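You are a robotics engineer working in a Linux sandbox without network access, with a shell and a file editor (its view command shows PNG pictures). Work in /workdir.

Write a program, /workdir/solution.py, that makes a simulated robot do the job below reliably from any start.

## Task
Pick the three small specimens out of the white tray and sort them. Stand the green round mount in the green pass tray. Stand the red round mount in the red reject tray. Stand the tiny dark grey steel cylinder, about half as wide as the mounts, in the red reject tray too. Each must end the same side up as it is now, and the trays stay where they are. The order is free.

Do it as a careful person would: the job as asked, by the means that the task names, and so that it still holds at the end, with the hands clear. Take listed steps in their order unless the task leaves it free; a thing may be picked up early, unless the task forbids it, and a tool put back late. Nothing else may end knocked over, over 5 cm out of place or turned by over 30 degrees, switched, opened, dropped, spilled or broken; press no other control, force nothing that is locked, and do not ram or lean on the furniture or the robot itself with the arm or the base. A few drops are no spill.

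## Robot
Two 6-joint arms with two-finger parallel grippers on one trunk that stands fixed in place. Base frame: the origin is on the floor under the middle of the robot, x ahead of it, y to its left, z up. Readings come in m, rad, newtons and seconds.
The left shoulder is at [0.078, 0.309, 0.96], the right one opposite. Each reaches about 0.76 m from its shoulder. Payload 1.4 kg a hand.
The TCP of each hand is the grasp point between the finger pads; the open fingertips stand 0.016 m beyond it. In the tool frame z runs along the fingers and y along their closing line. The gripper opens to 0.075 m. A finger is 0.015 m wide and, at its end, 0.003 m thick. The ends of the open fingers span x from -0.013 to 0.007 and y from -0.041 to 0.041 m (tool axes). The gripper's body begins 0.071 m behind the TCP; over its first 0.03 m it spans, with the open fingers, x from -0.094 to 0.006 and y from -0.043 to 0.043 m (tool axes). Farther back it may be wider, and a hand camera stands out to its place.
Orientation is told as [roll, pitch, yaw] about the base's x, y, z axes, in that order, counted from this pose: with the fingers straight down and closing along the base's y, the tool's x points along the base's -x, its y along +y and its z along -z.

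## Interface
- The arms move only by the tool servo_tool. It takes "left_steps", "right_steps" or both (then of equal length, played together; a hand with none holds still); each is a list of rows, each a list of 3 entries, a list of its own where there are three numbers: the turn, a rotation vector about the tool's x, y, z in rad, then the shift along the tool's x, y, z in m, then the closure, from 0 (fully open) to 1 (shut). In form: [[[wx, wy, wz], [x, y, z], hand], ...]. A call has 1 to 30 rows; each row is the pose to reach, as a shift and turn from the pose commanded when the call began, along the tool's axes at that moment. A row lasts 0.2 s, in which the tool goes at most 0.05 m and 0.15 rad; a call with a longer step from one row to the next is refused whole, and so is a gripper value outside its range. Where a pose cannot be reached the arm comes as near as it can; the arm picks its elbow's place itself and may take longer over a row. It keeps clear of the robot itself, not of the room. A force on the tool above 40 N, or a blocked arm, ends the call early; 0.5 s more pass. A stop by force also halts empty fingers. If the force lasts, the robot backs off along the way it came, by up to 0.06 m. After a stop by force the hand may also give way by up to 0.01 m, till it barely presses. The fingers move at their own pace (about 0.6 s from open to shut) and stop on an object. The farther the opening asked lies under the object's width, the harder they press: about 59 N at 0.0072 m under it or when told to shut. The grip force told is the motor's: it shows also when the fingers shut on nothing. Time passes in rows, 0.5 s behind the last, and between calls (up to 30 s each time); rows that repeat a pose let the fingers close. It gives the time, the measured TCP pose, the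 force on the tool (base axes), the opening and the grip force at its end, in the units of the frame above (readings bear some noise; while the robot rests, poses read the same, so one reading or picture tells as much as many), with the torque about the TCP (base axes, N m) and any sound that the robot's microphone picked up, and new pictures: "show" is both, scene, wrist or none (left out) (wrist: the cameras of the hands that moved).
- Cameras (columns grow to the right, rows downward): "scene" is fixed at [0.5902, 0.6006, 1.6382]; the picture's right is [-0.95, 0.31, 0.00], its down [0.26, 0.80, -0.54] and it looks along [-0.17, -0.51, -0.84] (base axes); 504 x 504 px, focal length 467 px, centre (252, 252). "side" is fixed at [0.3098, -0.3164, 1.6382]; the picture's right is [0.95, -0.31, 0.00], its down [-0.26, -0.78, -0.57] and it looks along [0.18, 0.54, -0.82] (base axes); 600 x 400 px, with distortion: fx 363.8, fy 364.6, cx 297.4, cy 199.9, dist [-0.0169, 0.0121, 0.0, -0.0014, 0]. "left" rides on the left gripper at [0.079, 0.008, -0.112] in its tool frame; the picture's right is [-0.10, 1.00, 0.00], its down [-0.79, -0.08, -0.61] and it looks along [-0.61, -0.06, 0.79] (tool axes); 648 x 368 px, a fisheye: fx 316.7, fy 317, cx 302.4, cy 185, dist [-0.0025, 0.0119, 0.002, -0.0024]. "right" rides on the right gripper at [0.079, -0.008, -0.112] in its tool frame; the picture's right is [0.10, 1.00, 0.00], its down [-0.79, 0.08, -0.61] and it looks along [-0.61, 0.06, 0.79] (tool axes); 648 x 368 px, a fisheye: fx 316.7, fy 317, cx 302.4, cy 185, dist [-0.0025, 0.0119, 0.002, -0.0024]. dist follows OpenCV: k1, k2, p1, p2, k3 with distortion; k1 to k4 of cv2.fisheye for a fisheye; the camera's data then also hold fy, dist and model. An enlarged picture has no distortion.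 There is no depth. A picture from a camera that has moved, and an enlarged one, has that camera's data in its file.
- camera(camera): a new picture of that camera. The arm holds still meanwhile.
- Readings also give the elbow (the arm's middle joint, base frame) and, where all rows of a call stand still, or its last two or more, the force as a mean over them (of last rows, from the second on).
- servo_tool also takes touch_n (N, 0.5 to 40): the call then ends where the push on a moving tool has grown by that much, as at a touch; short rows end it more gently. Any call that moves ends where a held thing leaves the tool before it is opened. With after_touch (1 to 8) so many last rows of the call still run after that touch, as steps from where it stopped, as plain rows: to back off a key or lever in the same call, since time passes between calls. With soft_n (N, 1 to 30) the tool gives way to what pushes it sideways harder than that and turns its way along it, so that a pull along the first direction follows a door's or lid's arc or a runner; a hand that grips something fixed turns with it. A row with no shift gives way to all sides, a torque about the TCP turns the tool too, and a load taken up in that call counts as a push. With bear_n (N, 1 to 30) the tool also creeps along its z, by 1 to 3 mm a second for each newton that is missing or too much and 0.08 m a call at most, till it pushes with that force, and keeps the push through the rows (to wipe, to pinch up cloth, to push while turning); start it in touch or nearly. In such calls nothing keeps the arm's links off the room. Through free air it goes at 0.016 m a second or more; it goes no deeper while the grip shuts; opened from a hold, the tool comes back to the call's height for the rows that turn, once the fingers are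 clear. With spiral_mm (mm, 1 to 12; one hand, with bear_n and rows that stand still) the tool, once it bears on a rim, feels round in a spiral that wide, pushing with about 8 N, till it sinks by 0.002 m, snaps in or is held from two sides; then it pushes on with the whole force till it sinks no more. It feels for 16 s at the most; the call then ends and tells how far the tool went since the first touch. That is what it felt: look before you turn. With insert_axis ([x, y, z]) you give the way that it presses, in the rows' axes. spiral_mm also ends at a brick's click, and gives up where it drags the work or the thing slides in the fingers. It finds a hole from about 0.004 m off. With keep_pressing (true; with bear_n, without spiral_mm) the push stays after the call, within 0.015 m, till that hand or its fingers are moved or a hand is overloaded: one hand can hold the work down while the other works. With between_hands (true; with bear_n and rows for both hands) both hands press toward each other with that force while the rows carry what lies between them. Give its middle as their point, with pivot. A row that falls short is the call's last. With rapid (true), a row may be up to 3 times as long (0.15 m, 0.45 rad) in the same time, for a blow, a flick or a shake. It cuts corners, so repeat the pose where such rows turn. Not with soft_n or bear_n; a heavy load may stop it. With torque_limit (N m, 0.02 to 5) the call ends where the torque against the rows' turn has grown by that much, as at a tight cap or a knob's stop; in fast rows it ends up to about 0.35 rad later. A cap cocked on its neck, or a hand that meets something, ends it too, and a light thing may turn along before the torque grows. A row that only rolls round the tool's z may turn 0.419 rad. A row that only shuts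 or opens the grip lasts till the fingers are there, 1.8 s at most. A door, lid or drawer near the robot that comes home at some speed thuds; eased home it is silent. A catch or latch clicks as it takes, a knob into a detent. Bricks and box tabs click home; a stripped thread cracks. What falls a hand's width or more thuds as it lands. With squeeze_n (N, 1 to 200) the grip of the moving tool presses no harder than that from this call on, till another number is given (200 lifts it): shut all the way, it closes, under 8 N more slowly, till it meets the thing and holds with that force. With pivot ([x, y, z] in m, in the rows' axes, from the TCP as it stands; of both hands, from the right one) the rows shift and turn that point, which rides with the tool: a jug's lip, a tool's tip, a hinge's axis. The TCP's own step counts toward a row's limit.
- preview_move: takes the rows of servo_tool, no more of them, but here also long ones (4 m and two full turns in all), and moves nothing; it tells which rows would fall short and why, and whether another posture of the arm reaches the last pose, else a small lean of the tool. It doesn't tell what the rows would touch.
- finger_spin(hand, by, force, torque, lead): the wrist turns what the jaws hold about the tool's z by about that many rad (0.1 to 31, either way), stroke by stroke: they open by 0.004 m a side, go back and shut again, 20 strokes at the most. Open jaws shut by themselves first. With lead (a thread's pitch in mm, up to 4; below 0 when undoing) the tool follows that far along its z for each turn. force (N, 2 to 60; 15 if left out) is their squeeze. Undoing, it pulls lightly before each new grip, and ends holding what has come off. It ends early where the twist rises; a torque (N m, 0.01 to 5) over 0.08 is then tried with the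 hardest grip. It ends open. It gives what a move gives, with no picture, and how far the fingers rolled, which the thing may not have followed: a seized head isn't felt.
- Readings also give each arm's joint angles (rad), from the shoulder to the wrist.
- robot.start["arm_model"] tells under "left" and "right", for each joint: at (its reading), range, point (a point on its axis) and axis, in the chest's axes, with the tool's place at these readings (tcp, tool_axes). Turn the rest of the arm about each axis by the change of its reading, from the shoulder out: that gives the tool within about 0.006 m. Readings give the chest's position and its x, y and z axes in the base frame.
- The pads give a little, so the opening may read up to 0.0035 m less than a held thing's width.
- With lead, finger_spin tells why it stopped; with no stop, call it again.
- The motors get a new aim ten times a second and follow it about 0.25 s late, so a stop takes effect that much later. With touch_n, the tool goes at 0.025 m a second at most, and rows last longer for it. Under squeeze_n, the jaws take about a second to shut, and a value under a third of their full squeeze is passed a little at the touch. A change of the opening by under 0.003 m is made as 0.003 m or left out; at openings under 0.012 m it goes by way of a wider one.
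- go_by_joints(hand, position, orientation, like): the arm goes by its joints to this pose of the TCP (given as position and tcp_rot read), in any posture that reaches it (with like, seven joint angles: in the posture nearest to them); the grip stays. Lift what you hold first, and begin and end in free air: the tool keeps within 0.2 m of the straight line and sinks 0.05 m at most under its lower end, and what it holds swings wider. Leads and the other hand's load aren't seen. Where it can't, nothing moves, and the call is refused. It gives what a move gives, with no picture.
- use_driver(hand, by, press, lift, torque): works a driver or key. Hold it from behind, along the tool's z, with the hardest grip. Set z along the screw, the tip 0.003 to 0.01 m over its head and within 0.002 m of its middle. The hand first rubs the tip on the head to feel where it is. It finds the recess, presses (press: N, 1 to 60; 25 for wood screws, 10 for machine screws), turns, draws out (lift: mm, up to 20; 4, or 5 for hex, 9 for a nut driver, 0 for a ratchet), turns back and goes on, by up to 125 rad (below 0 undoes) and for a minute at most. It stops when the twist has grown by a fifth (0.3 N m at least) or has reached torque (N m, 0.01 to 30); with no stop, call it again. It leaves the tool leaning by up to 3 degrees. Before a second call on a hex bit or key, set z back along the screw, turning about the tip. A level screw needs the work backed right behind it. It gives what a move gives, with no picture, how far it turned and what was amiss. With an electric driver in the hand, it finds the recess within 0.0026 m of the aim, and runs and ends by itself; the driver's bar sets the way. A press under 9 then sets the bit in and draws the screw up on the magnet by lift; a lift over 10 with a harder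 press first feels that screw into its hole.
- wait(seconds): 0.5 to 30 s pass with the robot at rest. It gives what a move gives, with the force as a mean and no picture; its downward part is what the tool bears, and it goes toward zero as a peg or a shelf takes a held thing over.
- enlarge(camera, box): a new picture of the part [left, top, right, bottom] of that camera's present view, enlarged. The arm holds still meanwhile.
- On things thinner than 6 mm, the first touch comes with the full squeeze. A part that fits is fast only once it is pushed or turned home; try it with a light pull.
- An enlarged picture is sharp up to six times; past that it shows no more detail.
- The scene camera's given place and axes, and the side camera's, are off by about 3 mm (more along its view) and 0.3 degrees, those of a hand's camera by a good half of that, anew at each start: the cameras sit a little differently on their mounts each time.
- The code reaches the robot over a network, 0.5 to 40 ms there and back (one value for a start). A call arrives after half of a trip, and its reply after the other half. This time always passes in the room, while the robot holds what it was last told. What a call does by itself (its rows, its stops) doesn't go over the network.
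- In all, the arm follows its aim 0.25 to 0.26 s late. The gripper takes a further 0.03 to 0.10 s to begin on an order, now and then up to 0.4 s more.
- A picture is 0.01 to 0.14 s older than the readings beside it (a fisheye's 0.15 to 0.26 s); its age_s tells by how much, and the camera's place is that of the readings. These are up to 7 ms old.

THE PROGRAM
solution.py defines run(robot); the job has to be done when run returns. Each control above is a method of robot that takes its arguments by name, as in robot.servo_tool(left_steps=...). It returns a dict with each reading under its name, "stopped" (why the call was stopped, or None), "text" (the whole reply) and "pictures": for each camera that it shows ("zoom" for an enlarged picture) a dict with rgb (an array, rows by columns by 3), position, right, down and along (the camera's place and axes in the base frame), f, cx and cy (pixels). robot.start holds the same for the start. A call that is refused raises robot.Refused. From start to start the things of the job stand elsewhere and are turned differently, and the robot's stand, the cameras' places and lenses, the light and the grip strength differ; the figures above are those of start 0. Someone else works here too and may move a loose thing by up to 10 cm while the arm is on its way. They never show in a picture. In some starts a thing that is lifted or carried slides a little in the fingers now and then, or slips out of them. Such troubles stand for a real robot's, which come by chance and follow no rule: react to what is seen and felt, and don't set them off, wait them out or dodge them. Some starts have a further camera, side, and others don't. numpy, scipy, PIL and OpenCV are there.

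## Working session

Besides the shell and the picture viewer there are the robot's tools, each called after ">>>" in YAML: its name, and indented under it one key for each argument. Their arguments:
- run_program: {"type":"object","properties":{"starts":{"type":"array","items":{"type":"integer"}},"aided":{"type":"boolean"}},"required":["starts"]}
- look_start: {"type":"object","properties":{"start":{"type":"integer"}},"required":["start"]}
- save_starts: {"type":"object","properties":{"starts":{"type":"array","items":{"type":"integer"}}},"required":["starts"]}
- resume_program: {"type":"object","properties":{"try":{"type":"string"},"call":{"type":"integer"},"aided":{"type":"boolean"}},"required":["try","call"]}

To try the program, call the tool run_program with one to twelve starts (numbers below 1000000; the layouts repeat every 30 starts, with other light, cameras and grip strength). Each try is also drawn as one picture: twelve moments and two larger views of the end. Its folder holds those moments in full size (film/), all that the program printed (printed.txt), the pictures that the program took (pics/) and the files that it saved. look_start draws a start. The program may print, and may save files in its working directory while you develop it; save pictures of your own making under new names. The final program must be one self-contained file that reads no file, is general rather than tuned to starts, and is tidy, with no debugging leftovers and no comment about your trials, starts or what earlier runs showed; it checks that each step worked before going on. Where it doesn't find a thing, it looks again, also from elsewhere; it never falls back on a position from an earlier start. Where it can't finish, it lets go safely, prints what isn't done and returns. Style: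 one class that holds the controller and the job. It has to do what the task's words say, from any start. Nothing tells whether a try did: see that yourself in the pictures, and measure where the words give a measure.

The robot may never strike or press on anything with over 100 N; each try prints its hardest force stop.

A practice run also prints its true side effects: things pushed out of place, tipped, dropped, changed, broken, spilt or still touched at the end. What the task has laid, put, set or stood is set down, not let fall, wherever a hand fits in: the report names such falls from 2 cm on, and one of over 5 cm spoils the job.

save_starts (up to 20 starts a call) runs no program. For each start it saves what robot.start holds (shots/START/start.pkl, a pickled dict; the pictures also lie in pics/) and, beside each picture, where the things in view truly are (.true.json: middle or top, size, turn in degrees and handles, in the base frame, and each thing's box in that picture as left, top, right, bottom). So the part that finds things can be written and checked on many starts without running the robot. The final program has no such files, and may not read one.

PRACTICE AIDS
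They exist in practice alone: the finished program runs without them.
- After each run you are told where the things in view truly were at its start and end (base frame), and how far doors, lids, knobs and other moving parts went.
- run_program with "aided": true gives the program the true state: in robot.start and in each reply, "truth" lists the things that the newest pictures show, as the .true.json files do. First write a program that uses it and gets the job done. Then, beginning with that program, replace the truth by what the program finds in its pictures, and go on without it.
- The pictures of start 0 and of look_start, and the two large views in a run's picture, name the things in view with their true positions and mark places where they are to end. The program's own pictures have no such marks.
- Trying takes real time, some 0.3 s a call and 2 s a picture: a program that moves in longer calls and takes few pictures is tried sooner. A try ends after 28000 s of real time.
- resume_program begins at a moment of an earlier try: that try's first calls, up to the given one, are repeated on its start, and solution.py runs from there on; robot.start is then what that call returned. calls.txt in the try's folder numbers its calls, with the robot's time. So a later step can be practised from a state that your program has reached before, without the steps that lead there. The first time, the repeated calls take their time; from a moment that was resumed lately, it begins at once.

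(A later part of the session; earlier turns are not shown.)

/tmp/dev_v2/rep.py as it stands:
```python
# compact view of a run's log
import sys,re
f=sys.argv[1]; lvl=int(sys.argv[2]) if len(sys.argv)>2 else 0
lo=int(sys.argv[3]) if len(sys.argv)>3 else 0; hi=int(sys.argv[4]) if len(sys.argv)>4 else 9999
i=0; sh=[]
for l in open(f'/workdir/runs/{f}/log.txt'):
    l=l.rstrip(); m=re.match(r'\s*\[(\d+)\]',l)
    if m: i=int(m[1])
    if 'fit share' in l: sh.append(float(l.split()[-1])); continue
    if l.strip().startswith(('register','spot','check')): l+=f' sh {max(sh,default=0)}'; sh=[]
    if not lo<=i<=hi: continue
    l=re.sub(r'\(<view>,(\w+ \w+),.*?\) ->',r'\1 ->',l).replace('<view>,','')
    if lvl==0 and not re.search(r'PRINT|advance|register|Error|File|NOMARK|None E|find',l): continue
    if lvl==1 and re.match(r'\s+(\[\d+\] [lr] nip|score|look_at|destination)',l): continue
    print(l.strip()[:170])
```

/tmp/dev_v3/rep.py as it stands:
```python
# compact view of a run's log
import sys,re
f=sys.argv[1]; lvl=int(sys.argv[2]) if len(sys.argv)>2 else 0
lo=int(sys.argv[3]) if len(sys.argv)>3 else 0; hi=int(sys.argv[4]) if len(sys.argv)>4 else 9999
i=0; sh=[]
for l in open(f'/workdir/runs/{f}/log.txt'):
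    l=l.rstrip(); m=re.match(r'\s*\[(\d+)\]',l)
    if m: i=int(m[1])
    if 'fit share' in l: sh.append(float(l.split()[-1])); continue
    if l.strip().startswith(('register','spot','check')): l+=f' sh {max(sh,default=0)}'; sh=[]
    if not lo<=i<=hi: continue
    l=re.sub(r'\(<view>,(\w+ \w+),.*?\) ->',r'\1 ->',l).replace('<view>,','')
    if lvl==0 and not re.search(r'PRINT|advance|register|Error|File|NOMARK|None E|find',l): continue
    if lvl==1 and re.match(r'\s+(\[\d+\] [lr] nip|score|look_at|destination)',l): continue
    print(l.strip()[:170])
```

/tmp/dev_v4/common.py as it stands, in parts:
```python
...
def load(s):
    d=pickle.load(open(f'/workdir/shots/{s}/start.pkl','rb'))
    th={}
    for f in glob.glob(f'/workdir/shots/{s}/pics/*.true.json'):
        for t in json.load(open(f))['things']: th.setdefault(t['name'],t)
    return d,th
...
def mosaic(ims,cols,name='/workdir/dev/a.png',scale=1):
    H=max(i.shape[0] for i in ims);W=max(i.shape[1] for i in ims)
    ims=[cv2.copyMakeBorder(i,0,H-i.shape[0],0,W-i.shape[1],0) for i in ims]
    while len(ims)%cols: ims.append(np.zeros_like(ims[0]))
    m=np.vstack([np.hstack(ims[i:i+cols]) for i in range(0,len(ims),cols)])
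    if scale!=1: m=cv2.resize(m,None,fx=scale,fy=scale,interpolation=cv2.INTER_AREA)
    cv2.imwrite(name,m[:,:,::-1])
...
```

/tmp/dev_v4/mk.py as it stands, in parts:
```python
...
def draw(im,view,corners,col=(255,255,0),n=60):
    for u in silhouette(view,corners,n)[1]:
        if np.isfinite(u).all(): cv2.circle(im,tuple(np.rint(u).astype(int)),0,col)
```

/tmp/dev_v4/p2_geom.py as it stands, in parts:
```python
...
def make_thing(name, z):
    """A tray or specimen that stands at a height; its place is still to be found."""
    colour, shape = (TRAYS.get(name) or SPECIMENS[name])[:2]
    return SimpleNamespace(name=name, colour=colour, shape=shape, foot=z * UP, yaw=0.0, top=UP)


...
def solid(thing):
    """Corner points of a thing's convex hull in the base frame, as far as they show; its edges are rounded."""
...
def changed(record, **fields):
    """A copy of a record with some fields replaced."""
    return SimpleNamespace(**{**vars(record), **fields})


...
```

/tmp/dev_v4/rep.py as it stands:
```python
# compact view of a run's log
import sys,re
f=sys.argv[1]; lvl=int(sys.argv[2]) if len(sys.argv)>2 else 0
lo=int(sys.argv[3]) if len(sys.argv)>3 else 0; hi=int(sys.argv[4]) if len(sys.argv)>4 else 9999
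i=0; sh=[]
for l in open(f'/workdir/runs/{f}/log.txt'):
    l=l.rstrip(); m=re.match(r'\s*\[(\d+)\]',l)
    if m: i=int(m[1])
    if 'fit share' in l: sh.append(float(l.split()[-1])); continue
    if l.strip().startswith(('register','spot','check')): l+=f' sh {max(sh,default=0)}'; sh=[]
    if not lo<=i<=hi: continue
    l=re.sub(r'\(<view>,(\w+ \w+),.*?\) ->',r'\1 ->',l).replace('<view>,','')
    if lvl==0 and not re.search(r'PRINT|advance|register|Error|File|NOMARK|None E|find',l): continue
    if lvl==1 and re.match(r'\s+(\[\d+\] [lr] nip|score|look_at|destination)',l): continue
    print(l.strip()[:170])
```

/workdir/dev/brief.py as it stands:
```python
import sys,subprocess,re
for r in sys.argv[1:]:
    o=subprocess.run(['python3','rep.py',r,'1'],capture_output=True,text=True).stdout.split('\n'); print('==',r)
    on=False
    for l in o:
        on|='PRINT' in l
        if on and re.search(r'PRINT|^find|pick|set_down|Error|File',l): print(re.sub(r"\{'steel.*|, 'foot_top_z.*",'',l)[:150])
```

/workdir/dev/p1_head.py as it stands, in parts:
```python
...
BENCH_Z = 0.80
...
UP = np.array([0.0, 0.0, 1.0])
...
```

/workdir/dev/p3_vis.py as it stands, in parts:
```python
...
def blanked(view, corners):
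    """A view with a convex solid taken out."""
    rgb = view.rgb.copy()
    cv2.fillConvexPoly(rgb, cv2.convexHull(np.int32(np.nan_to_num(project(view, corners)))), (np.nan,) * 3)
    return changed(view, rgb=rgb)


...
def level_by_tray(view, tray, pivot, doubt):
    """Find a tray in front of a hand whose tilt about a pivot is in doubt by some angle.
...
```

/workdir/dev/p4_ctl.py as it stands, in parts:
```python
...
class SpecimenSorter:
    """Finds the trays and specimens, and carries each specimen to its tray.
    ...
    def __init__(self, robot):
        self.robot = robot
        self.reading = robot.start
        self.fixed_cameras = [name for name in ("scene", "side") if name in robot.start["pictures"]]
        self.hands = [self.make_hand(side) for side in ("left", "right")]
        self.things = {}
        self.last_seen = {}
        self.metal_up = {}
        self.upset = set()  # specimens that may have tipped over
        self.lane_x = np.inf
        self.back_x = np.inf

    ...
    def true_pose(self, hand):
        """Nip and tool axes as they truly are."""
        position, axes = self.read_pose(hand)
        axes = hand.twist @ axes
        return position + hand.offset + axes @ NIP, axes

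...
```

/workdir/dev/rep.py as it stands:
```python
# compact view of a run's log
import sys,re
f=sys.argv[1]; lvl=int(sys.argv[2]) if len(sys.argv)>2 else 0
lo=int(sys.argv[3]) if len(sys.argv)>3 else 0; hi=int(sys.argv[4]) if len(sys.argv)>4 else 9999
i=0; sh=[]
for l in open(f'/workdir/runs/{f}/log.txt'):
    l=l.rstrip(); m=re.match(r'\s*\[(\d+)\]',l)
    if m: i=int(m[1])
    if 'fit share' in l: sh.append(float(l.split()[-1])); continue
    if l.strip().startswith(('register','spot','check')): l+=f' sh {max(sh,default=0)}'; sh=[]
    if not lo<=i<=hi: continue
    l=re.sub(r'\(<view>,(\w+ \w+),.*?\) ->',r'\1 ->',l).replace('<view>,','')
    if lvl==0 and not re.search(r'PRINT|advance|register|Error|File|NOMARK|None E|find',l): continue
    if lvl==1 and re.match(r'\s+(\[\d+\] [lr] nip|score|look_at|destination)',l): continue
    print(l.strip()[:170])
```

```bash
cd /workdir/dev; python3 brief.py 014_start46 014_start48 014_start49 014_start44 014_start38
```

```text
== 014_start46
PRINT DROP green mount at [414.5, -59.4, 840.0]
PRINT Trouble: the green mount has left the fingers.
find (green mount) -> None <green mount [376.1, -119.5, 804.0] -120 TOP[-0.5  -0.87  0.  ] 0.60 M-1>
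PRINT TRUTH {'centre': [0.382, -0.004, 0.81], 'yaw': 129.0, 'tilt': 180
[83] t123.5 pick (L,red mount,<grip 40 -0 0.0050 0.044>)
[97] t140.5 set_down (L,[441.3, 148.8, 804.0],<grip 40 -0 0.0050 0.044>)
PRINT Trouble: the green mount is not where it was.
find (green mount) -> None <green mount [391.3, -34.9, 800.0] -165 TOP[-0.97 -0.26  0.  ] 0.64 M-1>
PRINT TRUTH {'centre': [0.382, -0.004, 0.81], 'yaw': 129.0, 'tilt': 180
PRINT Trouble: the green mount is not where it was.
find (green mount) -> None <green mount [390.5, -35.2, 800.0] -165 TOP[-0.97 -0.26  0.  ] 0.62 M-1>
PRINT TRUTH {'centre': [0.382, -0.004, 0.81], 'yaw': 129.0, 'tilt': 180
PRINT Trouble: the green mount is not where it was.
find (green mount) -> None <green mount [390.9, -35.0, 800.0] -165 TOP[-0.97 -0.26  0.  ] 0.62 M-1>
PRINT TRUTH {'centre': [0.382, -0.004, 0.81], 'yaw': 129.0, 'tilt': 180
PRINT Trouble: the green mount is not where it was.
find (green mount) -> None <green mount [390.7, -35.0, 800.0] -165 TOP[-0.97 -0.26  0.  ] 0.62 M-1>
PRINT TRUTH {'centre': [0.382, -0.004, 0.81], 'yaw': 129.0, 'tilt': 180
PRINT Trouble: the green mount is not where it was.
find (steel cylinder) -> None <steel cylinder [422.5, 105.8, 804.0] 0  0.91 M+1>
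PRINT TRUTH {'centre': [0.425, 0.11, 0.809], 'yaw': -179.0, 'tilt': 0
find (red mount) -> None <red mount [439.4, 151.8, 804.0] 0  0.78 M+1>
PRINT TRUTH {'centre': [0.443, 0.15, 0.814], 'yaw': -101.0, 'tilt': 0
PRINT Not done: the green mount is not seen standing in the green tray with its top side up.
== 014_start48
PRINT DROP green mount at [455.8, 81.3, 840.0]
PRINT Trouble: the green mount has left the fingers.
find (green mount) -> None <green mount [457.8, 96.4, 804.0] 0  0.82 M-1>
PRINT TRUTH {'centre': [0.463, 0.085, 0.814], 'yaw': -16.0, 'tilt': 0
[71] t97.6 pick (L,red mount,<grip 40 -0 0.0050 0.044>)
[85] t114.8 set_down (L,[505.9, 127.6, 804.0],<grip 40 -0 0.0050 0.044>)
[102] t136.0 pick (L,green mount,<grip 40 -0 0.0050 0.044>)
PRINT Trouble: the left hand finds no place for the green mount.
[132] t165.8 set_down (L,[460.5, 94.1, 804.0],<grip 40 -0 0.0050 0.044>)
PRINT Trouble: no hand can bring the green mount to its tray.
find (green mount) -> None <green mount [464.4, 93.5, 804.0] 0  0.80 M-1>
PRINT TRUTH {'centre': [0.47, 0.083, 0.814], 'yaw': -11.0, 'tilt': 0
[159] t197.1 pick (L,green mount,<grip 40 -0 0.0050 0.044>)
[171] t216.5 set_down (L,[481.0, -67.7, 804.0],<grip 40 -0 0.0050 0.044>)
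PRINT Trouble: the green mount did not come to rest where it should.
[176] t223.3 set_down (L,[455.8, 89.2, 804.0],<grip 40 -0 0.0050 0.044>)
PRINT Trouble: no hand can bring the green mount to its tray.
find (green mount) -> None <green mount [459.5, 88.0, 804.0] 0  0.83 M-1>
PRINT TRUTH {'centre': [0.46, 0.088, 0.814], 'yaw': -10.0, 'tilt': 0
PRINT Trouble: no hand can bring the green mount to its tray.
find (steel cylinder) -> None <steel cylinder [489.6, 169.6, 804.0] 0  0.90 M+1>
PRINT TRUTH {'centre': [0.495, 0.159, 0.809], 'yaw': 177.0, 'tilt': 0
find (red mount) -> None <red mount [511.5, 117.9, 804.0] 0  0.77 M+1>
PRINT TRUTH {'centre': [0.512, 0.116, 0.814], 'yaw': -105.0, 'tilt': 0
PRINT Not done: the green mount is not seen standing in the green tray with its top side up.
== 014_start49
PRINT Trouble: the red mount is not where it was.
find (red mount) -> None <red mount [469.4, 429.9, 804.0] 0  0.91 M+1>
PRINT TRUTH {'centre': [0.471, 0.427, 0.814], 'yaw': -104.0, 'tilt': 0
[89] t110.0 pick (L,red mount,<grip 40 -0 0.0050 0.044>)
PRINT DROP red mount at [472.7, 264.0, 840.0]
PRINT Trouble: the red mount has left the fingers.
find (red mount) -> None <red mount [470.4, 286.2, 800.0] 90 TOP[0. 1. 0.] 0.91 M+1>
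PRINT TRUTH {'centre': [0.473, 0.282, 0.815], 'yaw': 179.0, 'tilt': 90
PRINT Trouble: no hand can bring the red mount to its tray.
find (red mount) -> None <red mount [471.1, 285.0, 800.0] 90 TOP[0. 1. 0.] 0.90 M+1>
PRINT TRUTH {'centre': [0.473, 0.282, 0.815], 'yaw': 179.0, 'tilt': 90
PRINT Trouble: no hand can bring the red mount to its tray.
find (red mount) -> None <red mount [471.3, 284.8, 800.0] 90 TOP[0. 1. 0.] 0.92 M+1>
PRINT TRUTH {'centre': [0.473, 0.282, 0.815], 'yaw': 179.0, 'tilt': 90
PRINT Trouble: no hand can bring the red mount to its tray.
find (red mount) -> None <red mount [471.3, 285.2, 800.0] 90 TOP[0. 1. 0.] 0.90 M+1>
PRINT TRUTH {'centre': [0.473, 0.282, 0.815], 'yaw': 179.0, 'tilt': 90
PRINT Trouble: no hand can bring the red mount to its tray.
find (steel cylinder) -> None <steel cylinder [497.0, 217.9, 804.0] 0  0.94 M+1>
PRINT TRUTH {'centre': [0.499, 0.214, 0.809], 'yaw': -180.0, 'tilt': 0
find (green mount) -> None <green mount [487.8, 21.0, 804.0] 0  0.75 M-1>
PRINT TRUTH {'centre': [0.489, 0.018, 0.814], 'yaw': -17.0, 'tilt': 0
PRINT Not done: the red mount is not seen standing in the red tray with its top side up.
== 014_start44
PRINT Trouble: the steel cylinder is not where it was.
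find (steel cylinder) -> None <steel cylinder [442.7, 80.8, 804.0] 0  0.89 M+1>{}
PRINT TRUTH {'centre': [0.441, 0.085, 0.809], 'yaw': 177.0, 'tilt': 0
[28] t41.5 pick (R,steel cylinder,<grip 40 30 0.0025 0.024>)
[41] t57.5 set_down (R,[418.2, -123.8, 804.0],<grip 40 -0 0.0025 0.030>)
[59] t82.3 pick (R,green mount,<grip 40 60 0.0050 0.038>)
[73] t102.0 set_down (R,[479.5, -358.3, 804.0],<grip 40 -0 0.0050 0.044>)
[94] t129.0 pick (R,red mount,<grip 40 -0 0.0050 0.044>)
PRINT DROP red mount at [418.9, -73.9, 840.0]
PRINT Trouble: the red mount has left the fingers.
find (red mount) -> None <red mount [422.9, -45.9, 800.0] 0 TOP[-0. -0. -1.] 0.87 M+1>
PRINT TRUTH {'centre': [0.421, -0.042, 0.81], 'yaw': 82.0, 'tilt': 180
[118] t169.4 pick (R,red mount,<grip 46 -0 0.0050 0.038>)
[132] t185.2 set_down (R,[408.2, -153.8, 804.0],<grip 46 90 0.0158 0.044 BACK>)
find (red mount) -> None <red mount [417.7, -144.2, 804.0] -90 TOP[-0. -1.  0.] 0.73 M+1>
PRINT TRUTH {'centre': [0.415, -0.141, 0.819], 'yaw': 179.0, 'tilt': 90
[158] t229.7 pick (R,red mount,<grip 40 -0 0.0075 0.034>)
[171] t246.5 set_down (R,[428.2, -173.8, 804.0],<grip 40 -75 0.0075 0.034>)
find (red mount) -> None <red mount [431.1, -176.9, 804.0] -165 TOP[-0.97 -0.26  0.  ] 0.80 M+1>
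PRINT TRUTH {'centre': [0.435, -0.174, 0.819], 'yaw': 104.0, 'tilt': 90
[191] t277.9 pick (R,red mount,<grip 46 15 0.0075 0.038>)
[204] t291.8 set_down (R,[438.2, -163.8, 804.0],<grip 46 105 0.0117 0.044 BACK>)
find (red mount) -> None <red mount [446.6, -158.4, 804.0] 0  0.83 M+1>
PRINT TRUTH {'centre': [0.445, -0.155, 0.814], 'yaw': -161.0, 'tilt': 0
find (steel cylinder) -> None <steel cylinder [427.8, -121.6, 804.0] 0  0.90 M+1>
PRINT TRUTH {'centre': [0.426, -0.118, 0.809], 'yaw': 146.0, 'tilt': 0
find (green mount) -> None <green mount [483.6, -353.6, 804.0] 0  0.81 M-1>
PRINT TRUTH {'centre': [0.482, -0.351, 0.814], 'yaw': -121.0, 'tilt': 0
find (red mount) -> None <red mount [446.6, -158.4, 804.0] 0  0.83 M+1>
PRINT TRUTH {'centre': [0.445, -0.155, 0.814], 'yaw': -161.0, 'tilt': 0
== 014_start38
PRINT DROP steel cylinder at [409.4, -134.4, 837.5]
PRINT Trouble: the steel cylinder has left the fingers.
find (steel cylinder) -> None <steel cylinder [394.4, -119.6, 800.0] 120 TOP[-0.5   0.87  0.  ] 0.87 M+1>
PRINT TRUTH {'centre': [0.402, -0.108, 0.808], 'yaw': -151.0, 'tilt': 90
[41] t73.2 pick (R,green mount,<grip 40 60 0.0050 0.038>)
[56] t94.6 set_down (R,[514.2, -406.9, 804.0],<grip 40 -15 0.0050 0.044>)
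[76] t120.9 pick (R,red mount,<grip 40 -0 0.0050 0.044>)
[89] t137.3 set_down (R,[412.2, -191.0, 804.0],<grip 40 -0 0.0050 0.044>)
[107] t162.9 pick (R,steel cylinder,<grip 46 -60 0.0040 0.030>)
PRINT Trouble: the steel cylinder is not where it was.
find (steel cylinder) -> None <steel cylinder [394.2, -119.9, 800.0] 120 TOP[-0.5   0.87  0.  ] 0.89 M+1>
PRINT TRUTH {'centre': [0.402, -0.108, 0.808], 'yaw': -151.0, 'tilt': 90
[125] t205.2 pick (L,steel cylinder,<grip 46 -60 0.0040 0.030>)
PRINT Trouble: the steel cylinder is not where it was.
find (steel cylinder) -> None <steel cylinder [394.3, -120.0, 800.0] 120 TOP[-0.5   0.87  0.  ] 0.89 M+1>
PRINT TRUTH {'centre': [0.402, -0.108, 0.808], 'yaw': -151.0, 'tilt': 90
[140] t243.4 pick (L,steel cylinder,<grip 46 -60 0.0040 0.030>)
PRINT Trouble: the steel cylinder is not where it was.
find (steel cylinder) -> None <steel cylinder [394.2, -120.0, 800.0] 120 TOP[-0.5   0.87  0.  ] 0.89 M+1>
PRINT TRUTH {'centre': [0.402, -0.108, 0.808], 'yaw': -151.0, 'tilt': 90
[156] t282.6 pick (L,steel cylinder,<grip 46 -60 0.0040 0.030>)
[170] t300.5 set_down (L,[457.4, 45.6, 804.0],<grip 46 -135 0.0059 0.030 BACK>)
find (steel cylinder) -> None <steel cylinder [456.1, 43.9, 804.0] 0  0.95 M+1>
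PRINT TRUTH {'centre': [0.458, 0.042, 0.809], 'yaw': 102.0, 'tilt': 0
[195] t358.1 pick (R,steel cylinder,<grip 40 -0 0.0025 0.030>)
[208] t374.6 set_down (R,[462.2, -171.0, 804.0],<grip 40 -0 0.0025 0.030>)
find (green mount) -> None <green mount [520.2, -405.9, 804.0] 0  0.87 M-1>
PRINT TRUTH {'centre': [0.526, -0.397, 0.814], 'yaw': -137.0, 'tilt': 0
find (red mount) -> None <red mount [418.9, -188.1, 804.0] 0  0.79 M+1>
PRINT TRUTH {'centre': [0.426, -0.177, 0.814], 'yaw': -102.0, 'tilt': 0
find (steel cylinder) -> None <steel cylinder [463.7, -168.1, 804.0] 0  0.93 M+1>
PRINT TRUTH {'centre': [0.471, -0.157, 0.809], 'yaw': 102.0, 'tilt': 0
```

```bash
cd /workdir/dev; python3 rep.py 014_start48 1 95 182 | grep -v "free (\|look_at\|^plan\|-> None sh" | cut -c1-200; python3 rep.py 014_start48 2 168 176 | cut -c1-140
```

```text
[97] pic {'camera': 'left', 'box': [205, 0, 376, 171]}
spot red mount -> <red mount [512.3, 126.8, 799.4] 0  0.71 M-1> sh 0
[97] t129.5 advance (green mount)
[99] pic {'camera': 'left'}
register (L,red tray) -> True E [3.5, -1.2, -0.7] d [-6.0, 12.2, -3.4] nip [393.5, 148.7, 894.4] <red tray [485.9, 147.6, 800.0] 95  0.00> sh 0.87
spot green mount -> <green mount [458.8, 94.3, 802.7] 0  0.78 M-1> sh 0
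[102] pic {'camera': 'left', 'box': [202, 0, 366, 164]}
spot green mount -> <green mount [460.5, 94.1, 799.9] 0  0.82 M-1> sh 0
measure (L,green mount) -> None E [3.5, -1.2, -0.7] d [-6.0, 12.2, 0.7] nip [456.7, 97.1, 858.9]
approach (L,green mount,0.698) -> <grip 40 -0 0.0050 0.044>
[102] t136.0 pick (L,green mount,<grip 40 -0 0.0050 0.044>)
lower (L,[460.5, 94.1, 821.0]) -> False
lower (L,[460.5, 94.1, 809.0]) -> False
[112] t153.1 place (L)
[114] pic {'camera': 'left'}
register (L,green tray) -> False E [3.5, -1.2, -0.7] d [-6.0, 12.2, 0.7] nip [447.6, -64.1, 852.6] <green tray [481.0, -67.7, 800.0] 58  0.00> sh 0.41
[115] pic {'camera': 'scene'}
[116] pic {'camera': 'side'}
survey (green tray) -> None <white tray [495.3, 333.5, 800.0] 90  0.00> <red tray [485.9, 147.6, 800.0] 95  0.00> <green tray [481.0, -67.7, 800.0] 58  0.00> <steel cylin
[118] pic {'camera': 'left'}
register (L,green tray) -> False E [3.5, -1.2, -0.7] d [-6.0, 12.2, 0.7] nip [447.6, -64.1, 852.7] <green tray [481.0, -67.7, 800.0] 58  0.00> sh 0.44
[119] pic {'camera': 'scene'}
[120] pic {'camera': 'side'}
survey (green tray) -> None <white tray [495.3, 333.5, 800.0] 90  0.00> <red tray [485.9, 147.6, 800.0] 95  0.00> <green tray [481.0, -67.7, 800.0] 58  0.00> <steel cylin
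[122] pic {'camera': 'left'}
register (L,green tray) -> False E [3.5, -1.2, -0.7] d [-6.0, 12.2, 0.7] nip [447.6, -64.2, 852.6] <green tray [481.0, -67.7, 800.0] 58  0.00> sh 0.41
[123] pic {'camera': 'scene'}
[124] pic {'camera': 'side'}
survey (green tray) -> None <white tray [495.3, 333.5, 800.0] 90  0.00> <red tray [485.9, 147.6, 800.0] 95  0.00> <green tray [481.0, -67.7, 800.0] 58  0.00> <steel cylin
[126] pic {'camera': 'left'}
register (L,green tray) -> False E [3.5, -1.2, -0.7] d [-6.0, 12.2, 0.7] nip [447.5, -64.3, 852.6] <green tray [481.0, -67.7, 800.0] 58  0.00> sh 0.45
[127] pic {'camera': 'scene'}
[128] pic {'camera': 'side'}
survey (green tray) -> None <white tray [495.3, 333.5, 800.0] 90  0.00> <red tray [485.9, 147.6, 800.0] 95  0.00> <green tray [481.0, -67.7, 800.0] 58  0.00> <steel cylin
[130] pic {'camera': 'left'}
register (L,green tray) -> False E [3.5, -1.2, -0.7] d [-6.0, 12.2, 0.7] nip [447.4, -64.3, 852.5] <green tray [481.0, -67.7, 800.0] 58  0.00> sh 0.44
[131] pic {'camera': 'scene'}
[132] pic {'camera': 'side'}
survey (green tray) -> None <white tray [495.3, 333.5, 800.0] 90  0.00> <red tray [485.9, 147.6, 800.0] 95  0.00> <green tray [481.0, -67.7, 800.0] 58  0.00> <steel cylin
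PRINT Trouble: the left hand finds no place for the green mount.
[132] t165.8 set_down (L,[460.5, 94.1, 804.0],<grip 40 -0 0.0050 0.044>)
lower (L,[460.5, 94.1, 809.0]) -> True
[145] pic {'camera': 'left', 'box': [206, 0, 379, 173]}
spot green mount -> <green mount [469.3, 93.4, 804.7] 0  0.81 M-1> sh 0
[145] t182.3 advance (green mount)
[147] pic {'camera': 'left'}
register (L,red tray) -> True E [3.4, -1.0, 3.7] d [-16.4, 4.8, -2.7] nip [382.5, 138.8, 892.0] <red tray [485.9, 147.6, 800.0] 95  0.00> sh 0.88
spot green mount -> <green mount [552.3, -27.2, 800.1] 0  0.62 M+1> sh 0
PRINT Trouble: no hand can bring the green mount to its tray.
[147] t184.0 advance (green mount)
[147] t184.0 find (green mount)
[149] pic {'camera': 'scene', 'box': [167, 167, 297, 297]}
[150] pic {'camera': 'side', 'box': [256, 237, 408, 389]}
[151] pic {'camera': 'scene', 'box': [197, 118, 317, 238]}
[152] pic {'camera': 'side', 'box': [205, 216, 389, 400]}
[153] pic {'camera': 'scene', 'box': [132, 224, 272, 364]}
[154] pic {'camera': 'side', 'box': [298, 177, 425, 304]}
spot green mount -> <green mount [464.4, 93.5, 803.5] 0  0.80 M-1> sh 0
spot green mount -> <green mount [469.4, 83.1, 804.4] 0  0.67 M-1> sh 0
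find (green mount) -> None <green mount [464.4, 93.5, 804.0] 0  0.80 M-1>{'steel cylinder': np.True_, 'green mount': np.False_, 'red mount': np.True_}
PRINT TRUTH {'centre': [0.47, 0.083, 0.814], 'yaw': -11.0, 'tilt': 0, 'foot_top_z': [0.804, 0.824]}
[154] t188.5 advance (green mount)
[156] pic {'camera': 'left'}
register (L,red tray) -> True E [2.7, 1.8, 3.4] d [-13.8, 10.1, -0.2] nip [390.6, 154.1, 895.5] <red tray [485.9, 147.6, 800.0] 95  0.00> sh 0.88
spot green mount -> <green mount [459.0, 92.3, 802.9] 0  0.68 M-1> sh 0
[159] pic {'camera': 'left', 'box': [206, 0, 370, 164]}
spot green mount -> <green mount [455.8, 89.2, 803.9] 0  0.68 M-1> sh 0
measure (L,green mount) -> None E [2.7, 1.8, 3.4] d [-13.8, 10.1, -0.1] nip [455.5, 93.7, 852.3]
approach (L,green mount,0.698) -> <grip 40 -0 0.0050 0.044>
[159] t197.1 pick (L,green mount,<grip 40 -0 0.0050 0.044>)
lower (L,[455.8, 89.2, 821.0]) -> False
lower (L,[455.8, 89.2, 809.0]) -> False
[169] t213.7 place (L)
[171] pic {'camera': 'left'}
register (L,green tray) -> True E [3.4, -1.3, -1.0] d [0.9, 2.4, -1.4] nip [460.2, -72.3, 850.7] <green tray [481.0, -67.7, 800.0] 58  0.00> sh 0.49
[171] t216.5 set_down (L,[481.0, -67.7, 804.0],<grip 40 -0 0.0050 0.044>)
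lower (L,[481.0, -67.7, 809.0]) -> True
PRINT Trouble: the green mount did not come to rest where it should.
[176] t223.3 set_down (L,[455.8, 89.2, 804.0],<grip 40 -0 0.0050 0.044>)
[168] l nip [449.6, 94.0, 817.6] lag [-8.7, 5.5, -16.0] F [-0.1, -0.4, -3.7] gap 0.0318 32.1
[169] l nip [450.0, 93.9, 839.6] lag [-8.3, 5.4, -16.4] F [-1.3, 0.7, -4.9] gap 0.0318 31.6
[169] t213.7 place (L)
destination (L,<green mount [455.8, 89.2, 804.0] 0  0.68 M-1>,<grip 40 -0 0.0050 0.044>) -> <choice [481.0, -67.7, 804.0] <grip 40 -0 0.0050
[170] l nip [444.7, -64.4, 851.7] lag [-5.8, 3.4, -4.5] F [-3.2, 5.3, -1.2] gap 0.0318 31.4
[171] pic {'camera': 'left'}
register (L,green tray) -> True E [3.4, -1.3, -1.0] d [0.9, 2.4, -1.4] nip [460.2, -72.3, 850.7] <green tray [481.0, -67.7, 800.0] 58  0.00>
destination (L,<green mount [455.8, 89.2, 804.0] 0  0.68 M-1>,<grip 40 -0 0.0050 0.044>) -> <choice [481.0, -67.7, 804.0] <grip 40 -0 0.0050
[171] t216.5 set_down (L,[481.0, -67.7, 804.0],<grip 40 -0 0.0050 0.044>)
[172] l nip [475.6, -66.3, 852.5] lag [-5.2, 1.4, -3.8] F [-3.5, 4.1, -1.5] gap 0.0317 31.6
[173] l nip [478.0, -65.9, 847.8] lag [-7.0, 2.8, -4.9] F [-5.5, 4.7, -2.7] gap 0.0317 31.2
[174] l nip [480.9, -68.3, 835.1] lag [-4.3, 0.6, 5.6] F [-0.9, -0.1, 1.3] gap 0.0317 31.8
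[175] l nip [488.7, -72.9, 832.5] lag [2.9, -3.7, 18.4] F [-1.3, -0.5, 3.2] gap 0.0317 31.5
[176] l nip [487.8, -71.6, 833.1] lag [2.1, -2.5, 6.3] F [-3.3, 3.0, -0.3] gap 0.0317 31.6
lower (L,[481.0, -67.7, 809.0]) -> True
PRINT Trouble: the green mount did not come to rest where it should.
[176] t223.3 free (L)
[176] t223.3 set_down (L,[455.8, 89.2, 804.0],<grip 40 -0 0.0050 0.044>)
```

```bash
cd /workdir/dev; python3 rep.py 014_start38 1 100 162 | grep "spot\|measure\|pic {'camera': '[lr]" | grep -v "[0-9] M.> sh 0$" | cut -c1-150 | head -30; grep -h "gap 0.0[0-3]" ../runs/01[0-4]*/log.txt | awk '{g=$(NF-1); f=$NF; if (f>15) print g}' | sort | uniq -c | tr '\n' ' '; cat > pics.py <<'E'
# show pictures of a run by the log's call numbers
import sys,pickle,cv2,numpy as np
from common import mosaic
rec=pickle.load(open(f'/workdir/runs/{sys.argv[1]}/rec.pkl','rb')); w=int(sys.argv[2]); ims=[]
for i in map(int,sys.argv[4:]):
    n,k,o=rec[i]; im=list(o['pictures'].values())[0]['rgb']
    if k['camera'] in('left','right'): im=im[::-1,::-1]
    im=cv2.resize(im,None,fx=w/im.shape[1],fy=w/im.shape[1],interpolation=cv2.INTER_AREA).copy(); cv2.putText(im,str(i),(3,12),0,0.4,(255,255,0),1); ims.append(im)
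mosaic(ims,int(sys.argv[3]))
E
```

```text
[102] pic {'camera': 'right', 'box': [227, 0, 397, 170]}
spot red mount -> <red mount [420.8, -186.9, 802.1] 0  0.70 M+1> sh 0
[104] pic {'camera': 'right'}
spot steel cylinder -> <steel cylinder [397.0, -120.4, 799.1] 120 TOP[-0.5   0.87  0.  ] 0.78 M-1> sh 0
[107] pic {'camera': 'right', 'box': [223, 0, 405, 182]}
spot steel cylinder -> <steel cylinder [395.3, -117.1, 800.0] 120 TOP[-0.5   0.87  0.  ] 0.77 M+1> sh 0
measure (R,steel cylinder) -> None E [0.9, 1.2, -0.6] d [-8.0, -13.5, -2.4] nip [397.9, -122.0, 856.2]
[112] pic {'camera': 'right', 'box': [214, 14, 405, 205]}
spot steel cylinder -> None sh 0
spot steel cylinder -> <steel cylinder [394.2, -119.9, 799.9] 120 TOP[-0.5   0.87  0.  ] 0.89 M+1> sh 0
spot steel cylinder -> <steel cylinder [411.1, -101.4, 799.8] 15 TOP[0.97 0.26 0.  ] 0.65 M-1> sh 0
[121] pic {'camera': 'left', 'box': [194, 61, 410, 277]}
[122] pic {'camera': 'left'}
spot steel cylinder -> <steel cylinder [396.6, -124.2, 799.6] 120 TOP[-0.5   0.87  0.  ] 0.57 M-1> sh 0
[125] pic {'camera': 'left', 'box': [221, 0, 393, 172]}
spot steel cylinder -> <steel cylinder [400.3, -118.1, 800.3] 120 TOP[-0.5   0.87  0.  ] 0.73 M+1> sh 0
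measure (L,steel cylinder) -> None E [0.2, 1.6, 0.3] d [-3.5, -2.0, -5.0] nip [395.4, -125.7, 854.4]
[130] pic {'camera': 'left', 'box': [218, 21, 401, 204]}
spot steel cylinder -> None sh 0
spot steel cylinder -> <steel cylinder [394.3, -120.0, 799.9] 120 TOP[-0.5   0.87  0.  ] 0.89 M+1> sh 0
spot steel cylinder -> <steel cylinder [411.1, -101.3, 799.8] 15 TOP[0.97 0.26 0.  ] 0.65 M-1> sh 0
[138] pic {'camera': 'left'}
spot steel cylinder -> <steel cylinder [397.4, -124.0, 799.3] 120 TOP[-0.5   0.87  0.  ] 0.59 M-1> sh 0
[140] pic {'camera': 'left', 'box': [222, 0, 392, 170]}
spot steel cylinder -> <steel cylinder [400.0, -118.0, 800.7] 120 TOP[-0.5   0.87  0.  ] 0.76 M+1> sh 0
measure (L,steel cylinder) -> None E [0.4, 1.9, 0.3] d [-3.3, -2.6, -4.9] nip [395.3, -123.2, 853.0]
[146] pic {'camera': 'left', 'box': [218, 21, 401, 204]}
spot steel cylinder -> None sh 0
spot steel cylinder -> <steel cylinder [394.2, -120.0, 799.9] 120 TOP[-0.5   0.87  0.  ] 0.89 M+1> sh 0
spot steel cylinder -> <steel cylinder [410.8, -101.3, 800.1] 15 TOP[0.97 0.26 0.  ] 0.65 M-1> sh 0
     32 0.0144      21 0.0145      94 0.0146     103 0.0147      58 0.0148       2 0.0149      11 0.0193      11 0.0194      24 0.0283      13 0.0284     121 0.0285     145 0.0286      25 0.0287     132 0.0288     145 0.0289      49 0.029      19 0.0291      31 0.0317       4 0.0318       3 0.0319 
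```

```bash
cd /workdir/dev; python3 pics.py 014_start38 300 4 107 112 125 130; cp a.png b.png;  python3 pics.py 014_start48 600 2 99 114; python3 -c "
import cv2,numpy as np
a=cv2.imread('b.png');b=cv2.imread('a.png');cv2.imwrite('a.png',np.vstack([a,b]))"
```

```text
(no output)
```

View /workdir/dev/a.png

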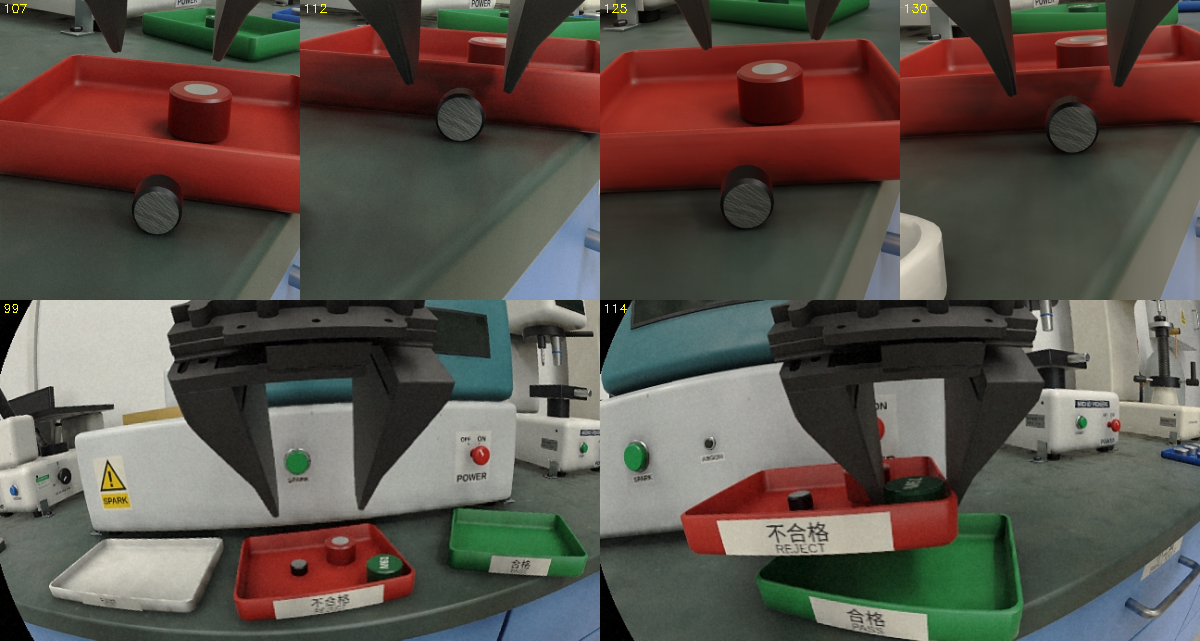

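```bash
cd /workdir/dev; for r in ../runs/01[0234]_*; do python3 rep.py $(basename $r) 1 | grep -A3 "place (" | grep -m9 register | sed "s/^/$(basename $r) /" ; done | awk '{print $NF,$1,$3,$4,$6}' | sort -n | awk 'NR<=22{print} {a[NR]=$1} END{print NR,a[int(NR/2)]}'
```

```text
0.41 014_start48 (L,green tray) False
0.45 013_start42 (L,white tray) True
0.46 014_start38 (R,green tray) True
0.49 014_start44 (R,red tray) True
0.49 014_start48 (L,green tray) True
0.53 012_start35 (R,green tray) True
0.56 010_start15 (L,green tray) True
0.57 010_start19 (L,green tray) True
0.59 012_start35 (L,red tray) True
0.62 010_start16 (L,green tray) True
0.62 014_start44 (R,green tray) True
0.63 010_start18 (L,green tray) True
0.63 012_start31 (R,green tray) True
0.63 013_start39 (L,green tray) True
0.63 013_start43 (L,green tray) True
0.64 010_start10 (R,green tray) True
0.64 010_start11 (R,green tray) True
0.64 012_start33 (L,red tray) True
0.65 012_start47 (L,red tray) True
0.66 012_start33 (L,red tray) True
0.66 014_start44 (R,red tray) True
0.67 013_start42 (L,red tray) True
69 0.73
```

```bash
cd /workdir/dev; export OMP_NUM_THREADS=1; (python3 replay.py ../runs/014_start38 ../runs/014_start44 ../runs/014_start46 ../runs/012_start31 ../runs/013_start39 & python3 replay.py ../runs/012_start35 ../runs/012_start33 ../runs/014_start48 ../runs/014_start49 ../runs/012_start47 ../runs/013_start43; wait); cat > t30.py <<'E'
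from common import *; from mk import *
import glob
ims=[];R=[]
for f in sorted(glob.glob('../runs/01[234]*/spots.pkl')):
    for e in pickle.load(open(f,'rb')):
        if e['fn']=='register' and e['args'][0].load and 'start48' not in f:
            h,_,name=e['args']; v=e['view']; S=SpecimenSorter.__new__(SpecimenSorter); S.reading=e['reading']
            v=blanked(v, S.true_pose(h)[0] + 1.3 * (solid(h.load) - h.load.foot - h.grip.lift * UP))
            share,level,tray=level_by_tray(v,make_thing(name,BENCH_Z),e['pivot'],np.radians(3))
            if share<0.6:
                v2=changed(v,eye=e['pivot']+level@(v.eye-e['pivot']),axes=level@v.axes)
                im=np.nan_to_num(v.rgb).astype(np.uint8); draw(im,v2,solid(tray),(255,255,0),120); im=im[::-1,::-1][100:].copy()
                cv2.putText(im,f"{e['run']} {e['i']} {share:.2f}",(3,12),0,0.45,(255,255,0),1); ims.append(im)
mosaic(ims,2)
E
python3 t30.py
```

```text
../runs/012_start35 60
../runs/012_start33 44
../runs/014_start48 63
../runs/014_start49 39
../runs/012_start47 35
../runs/013_start43 37
Still running in the background as job /tmp/bash_jobs.1000/0a4d94e2b7e8 (pid 5520).
```

View /workdir/dev/a.png

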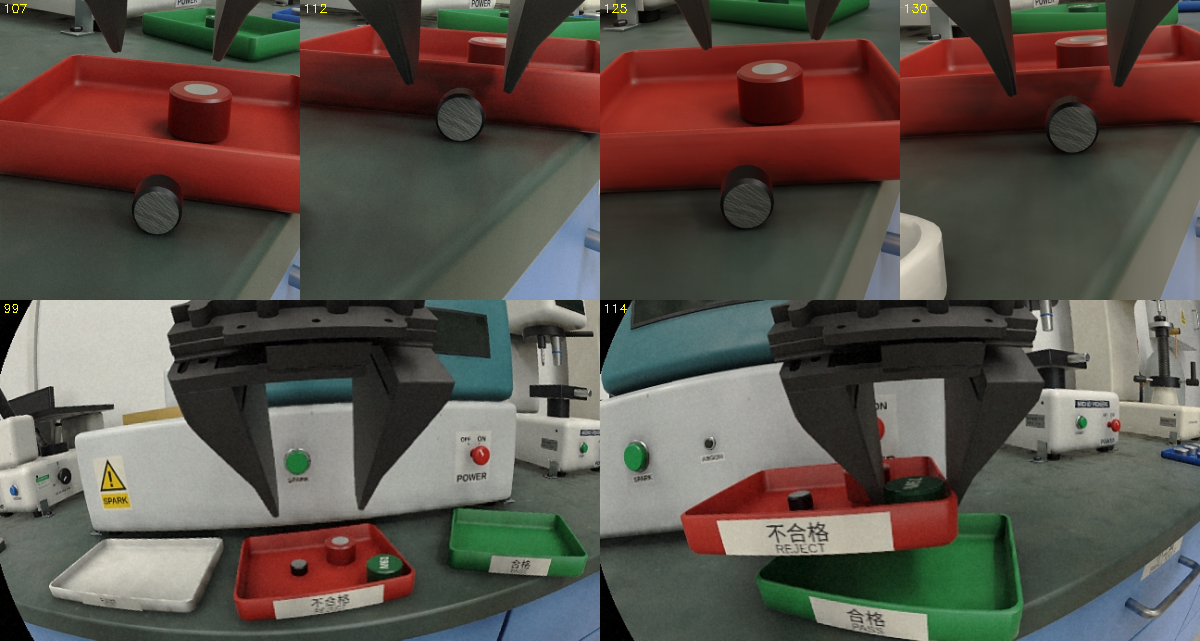

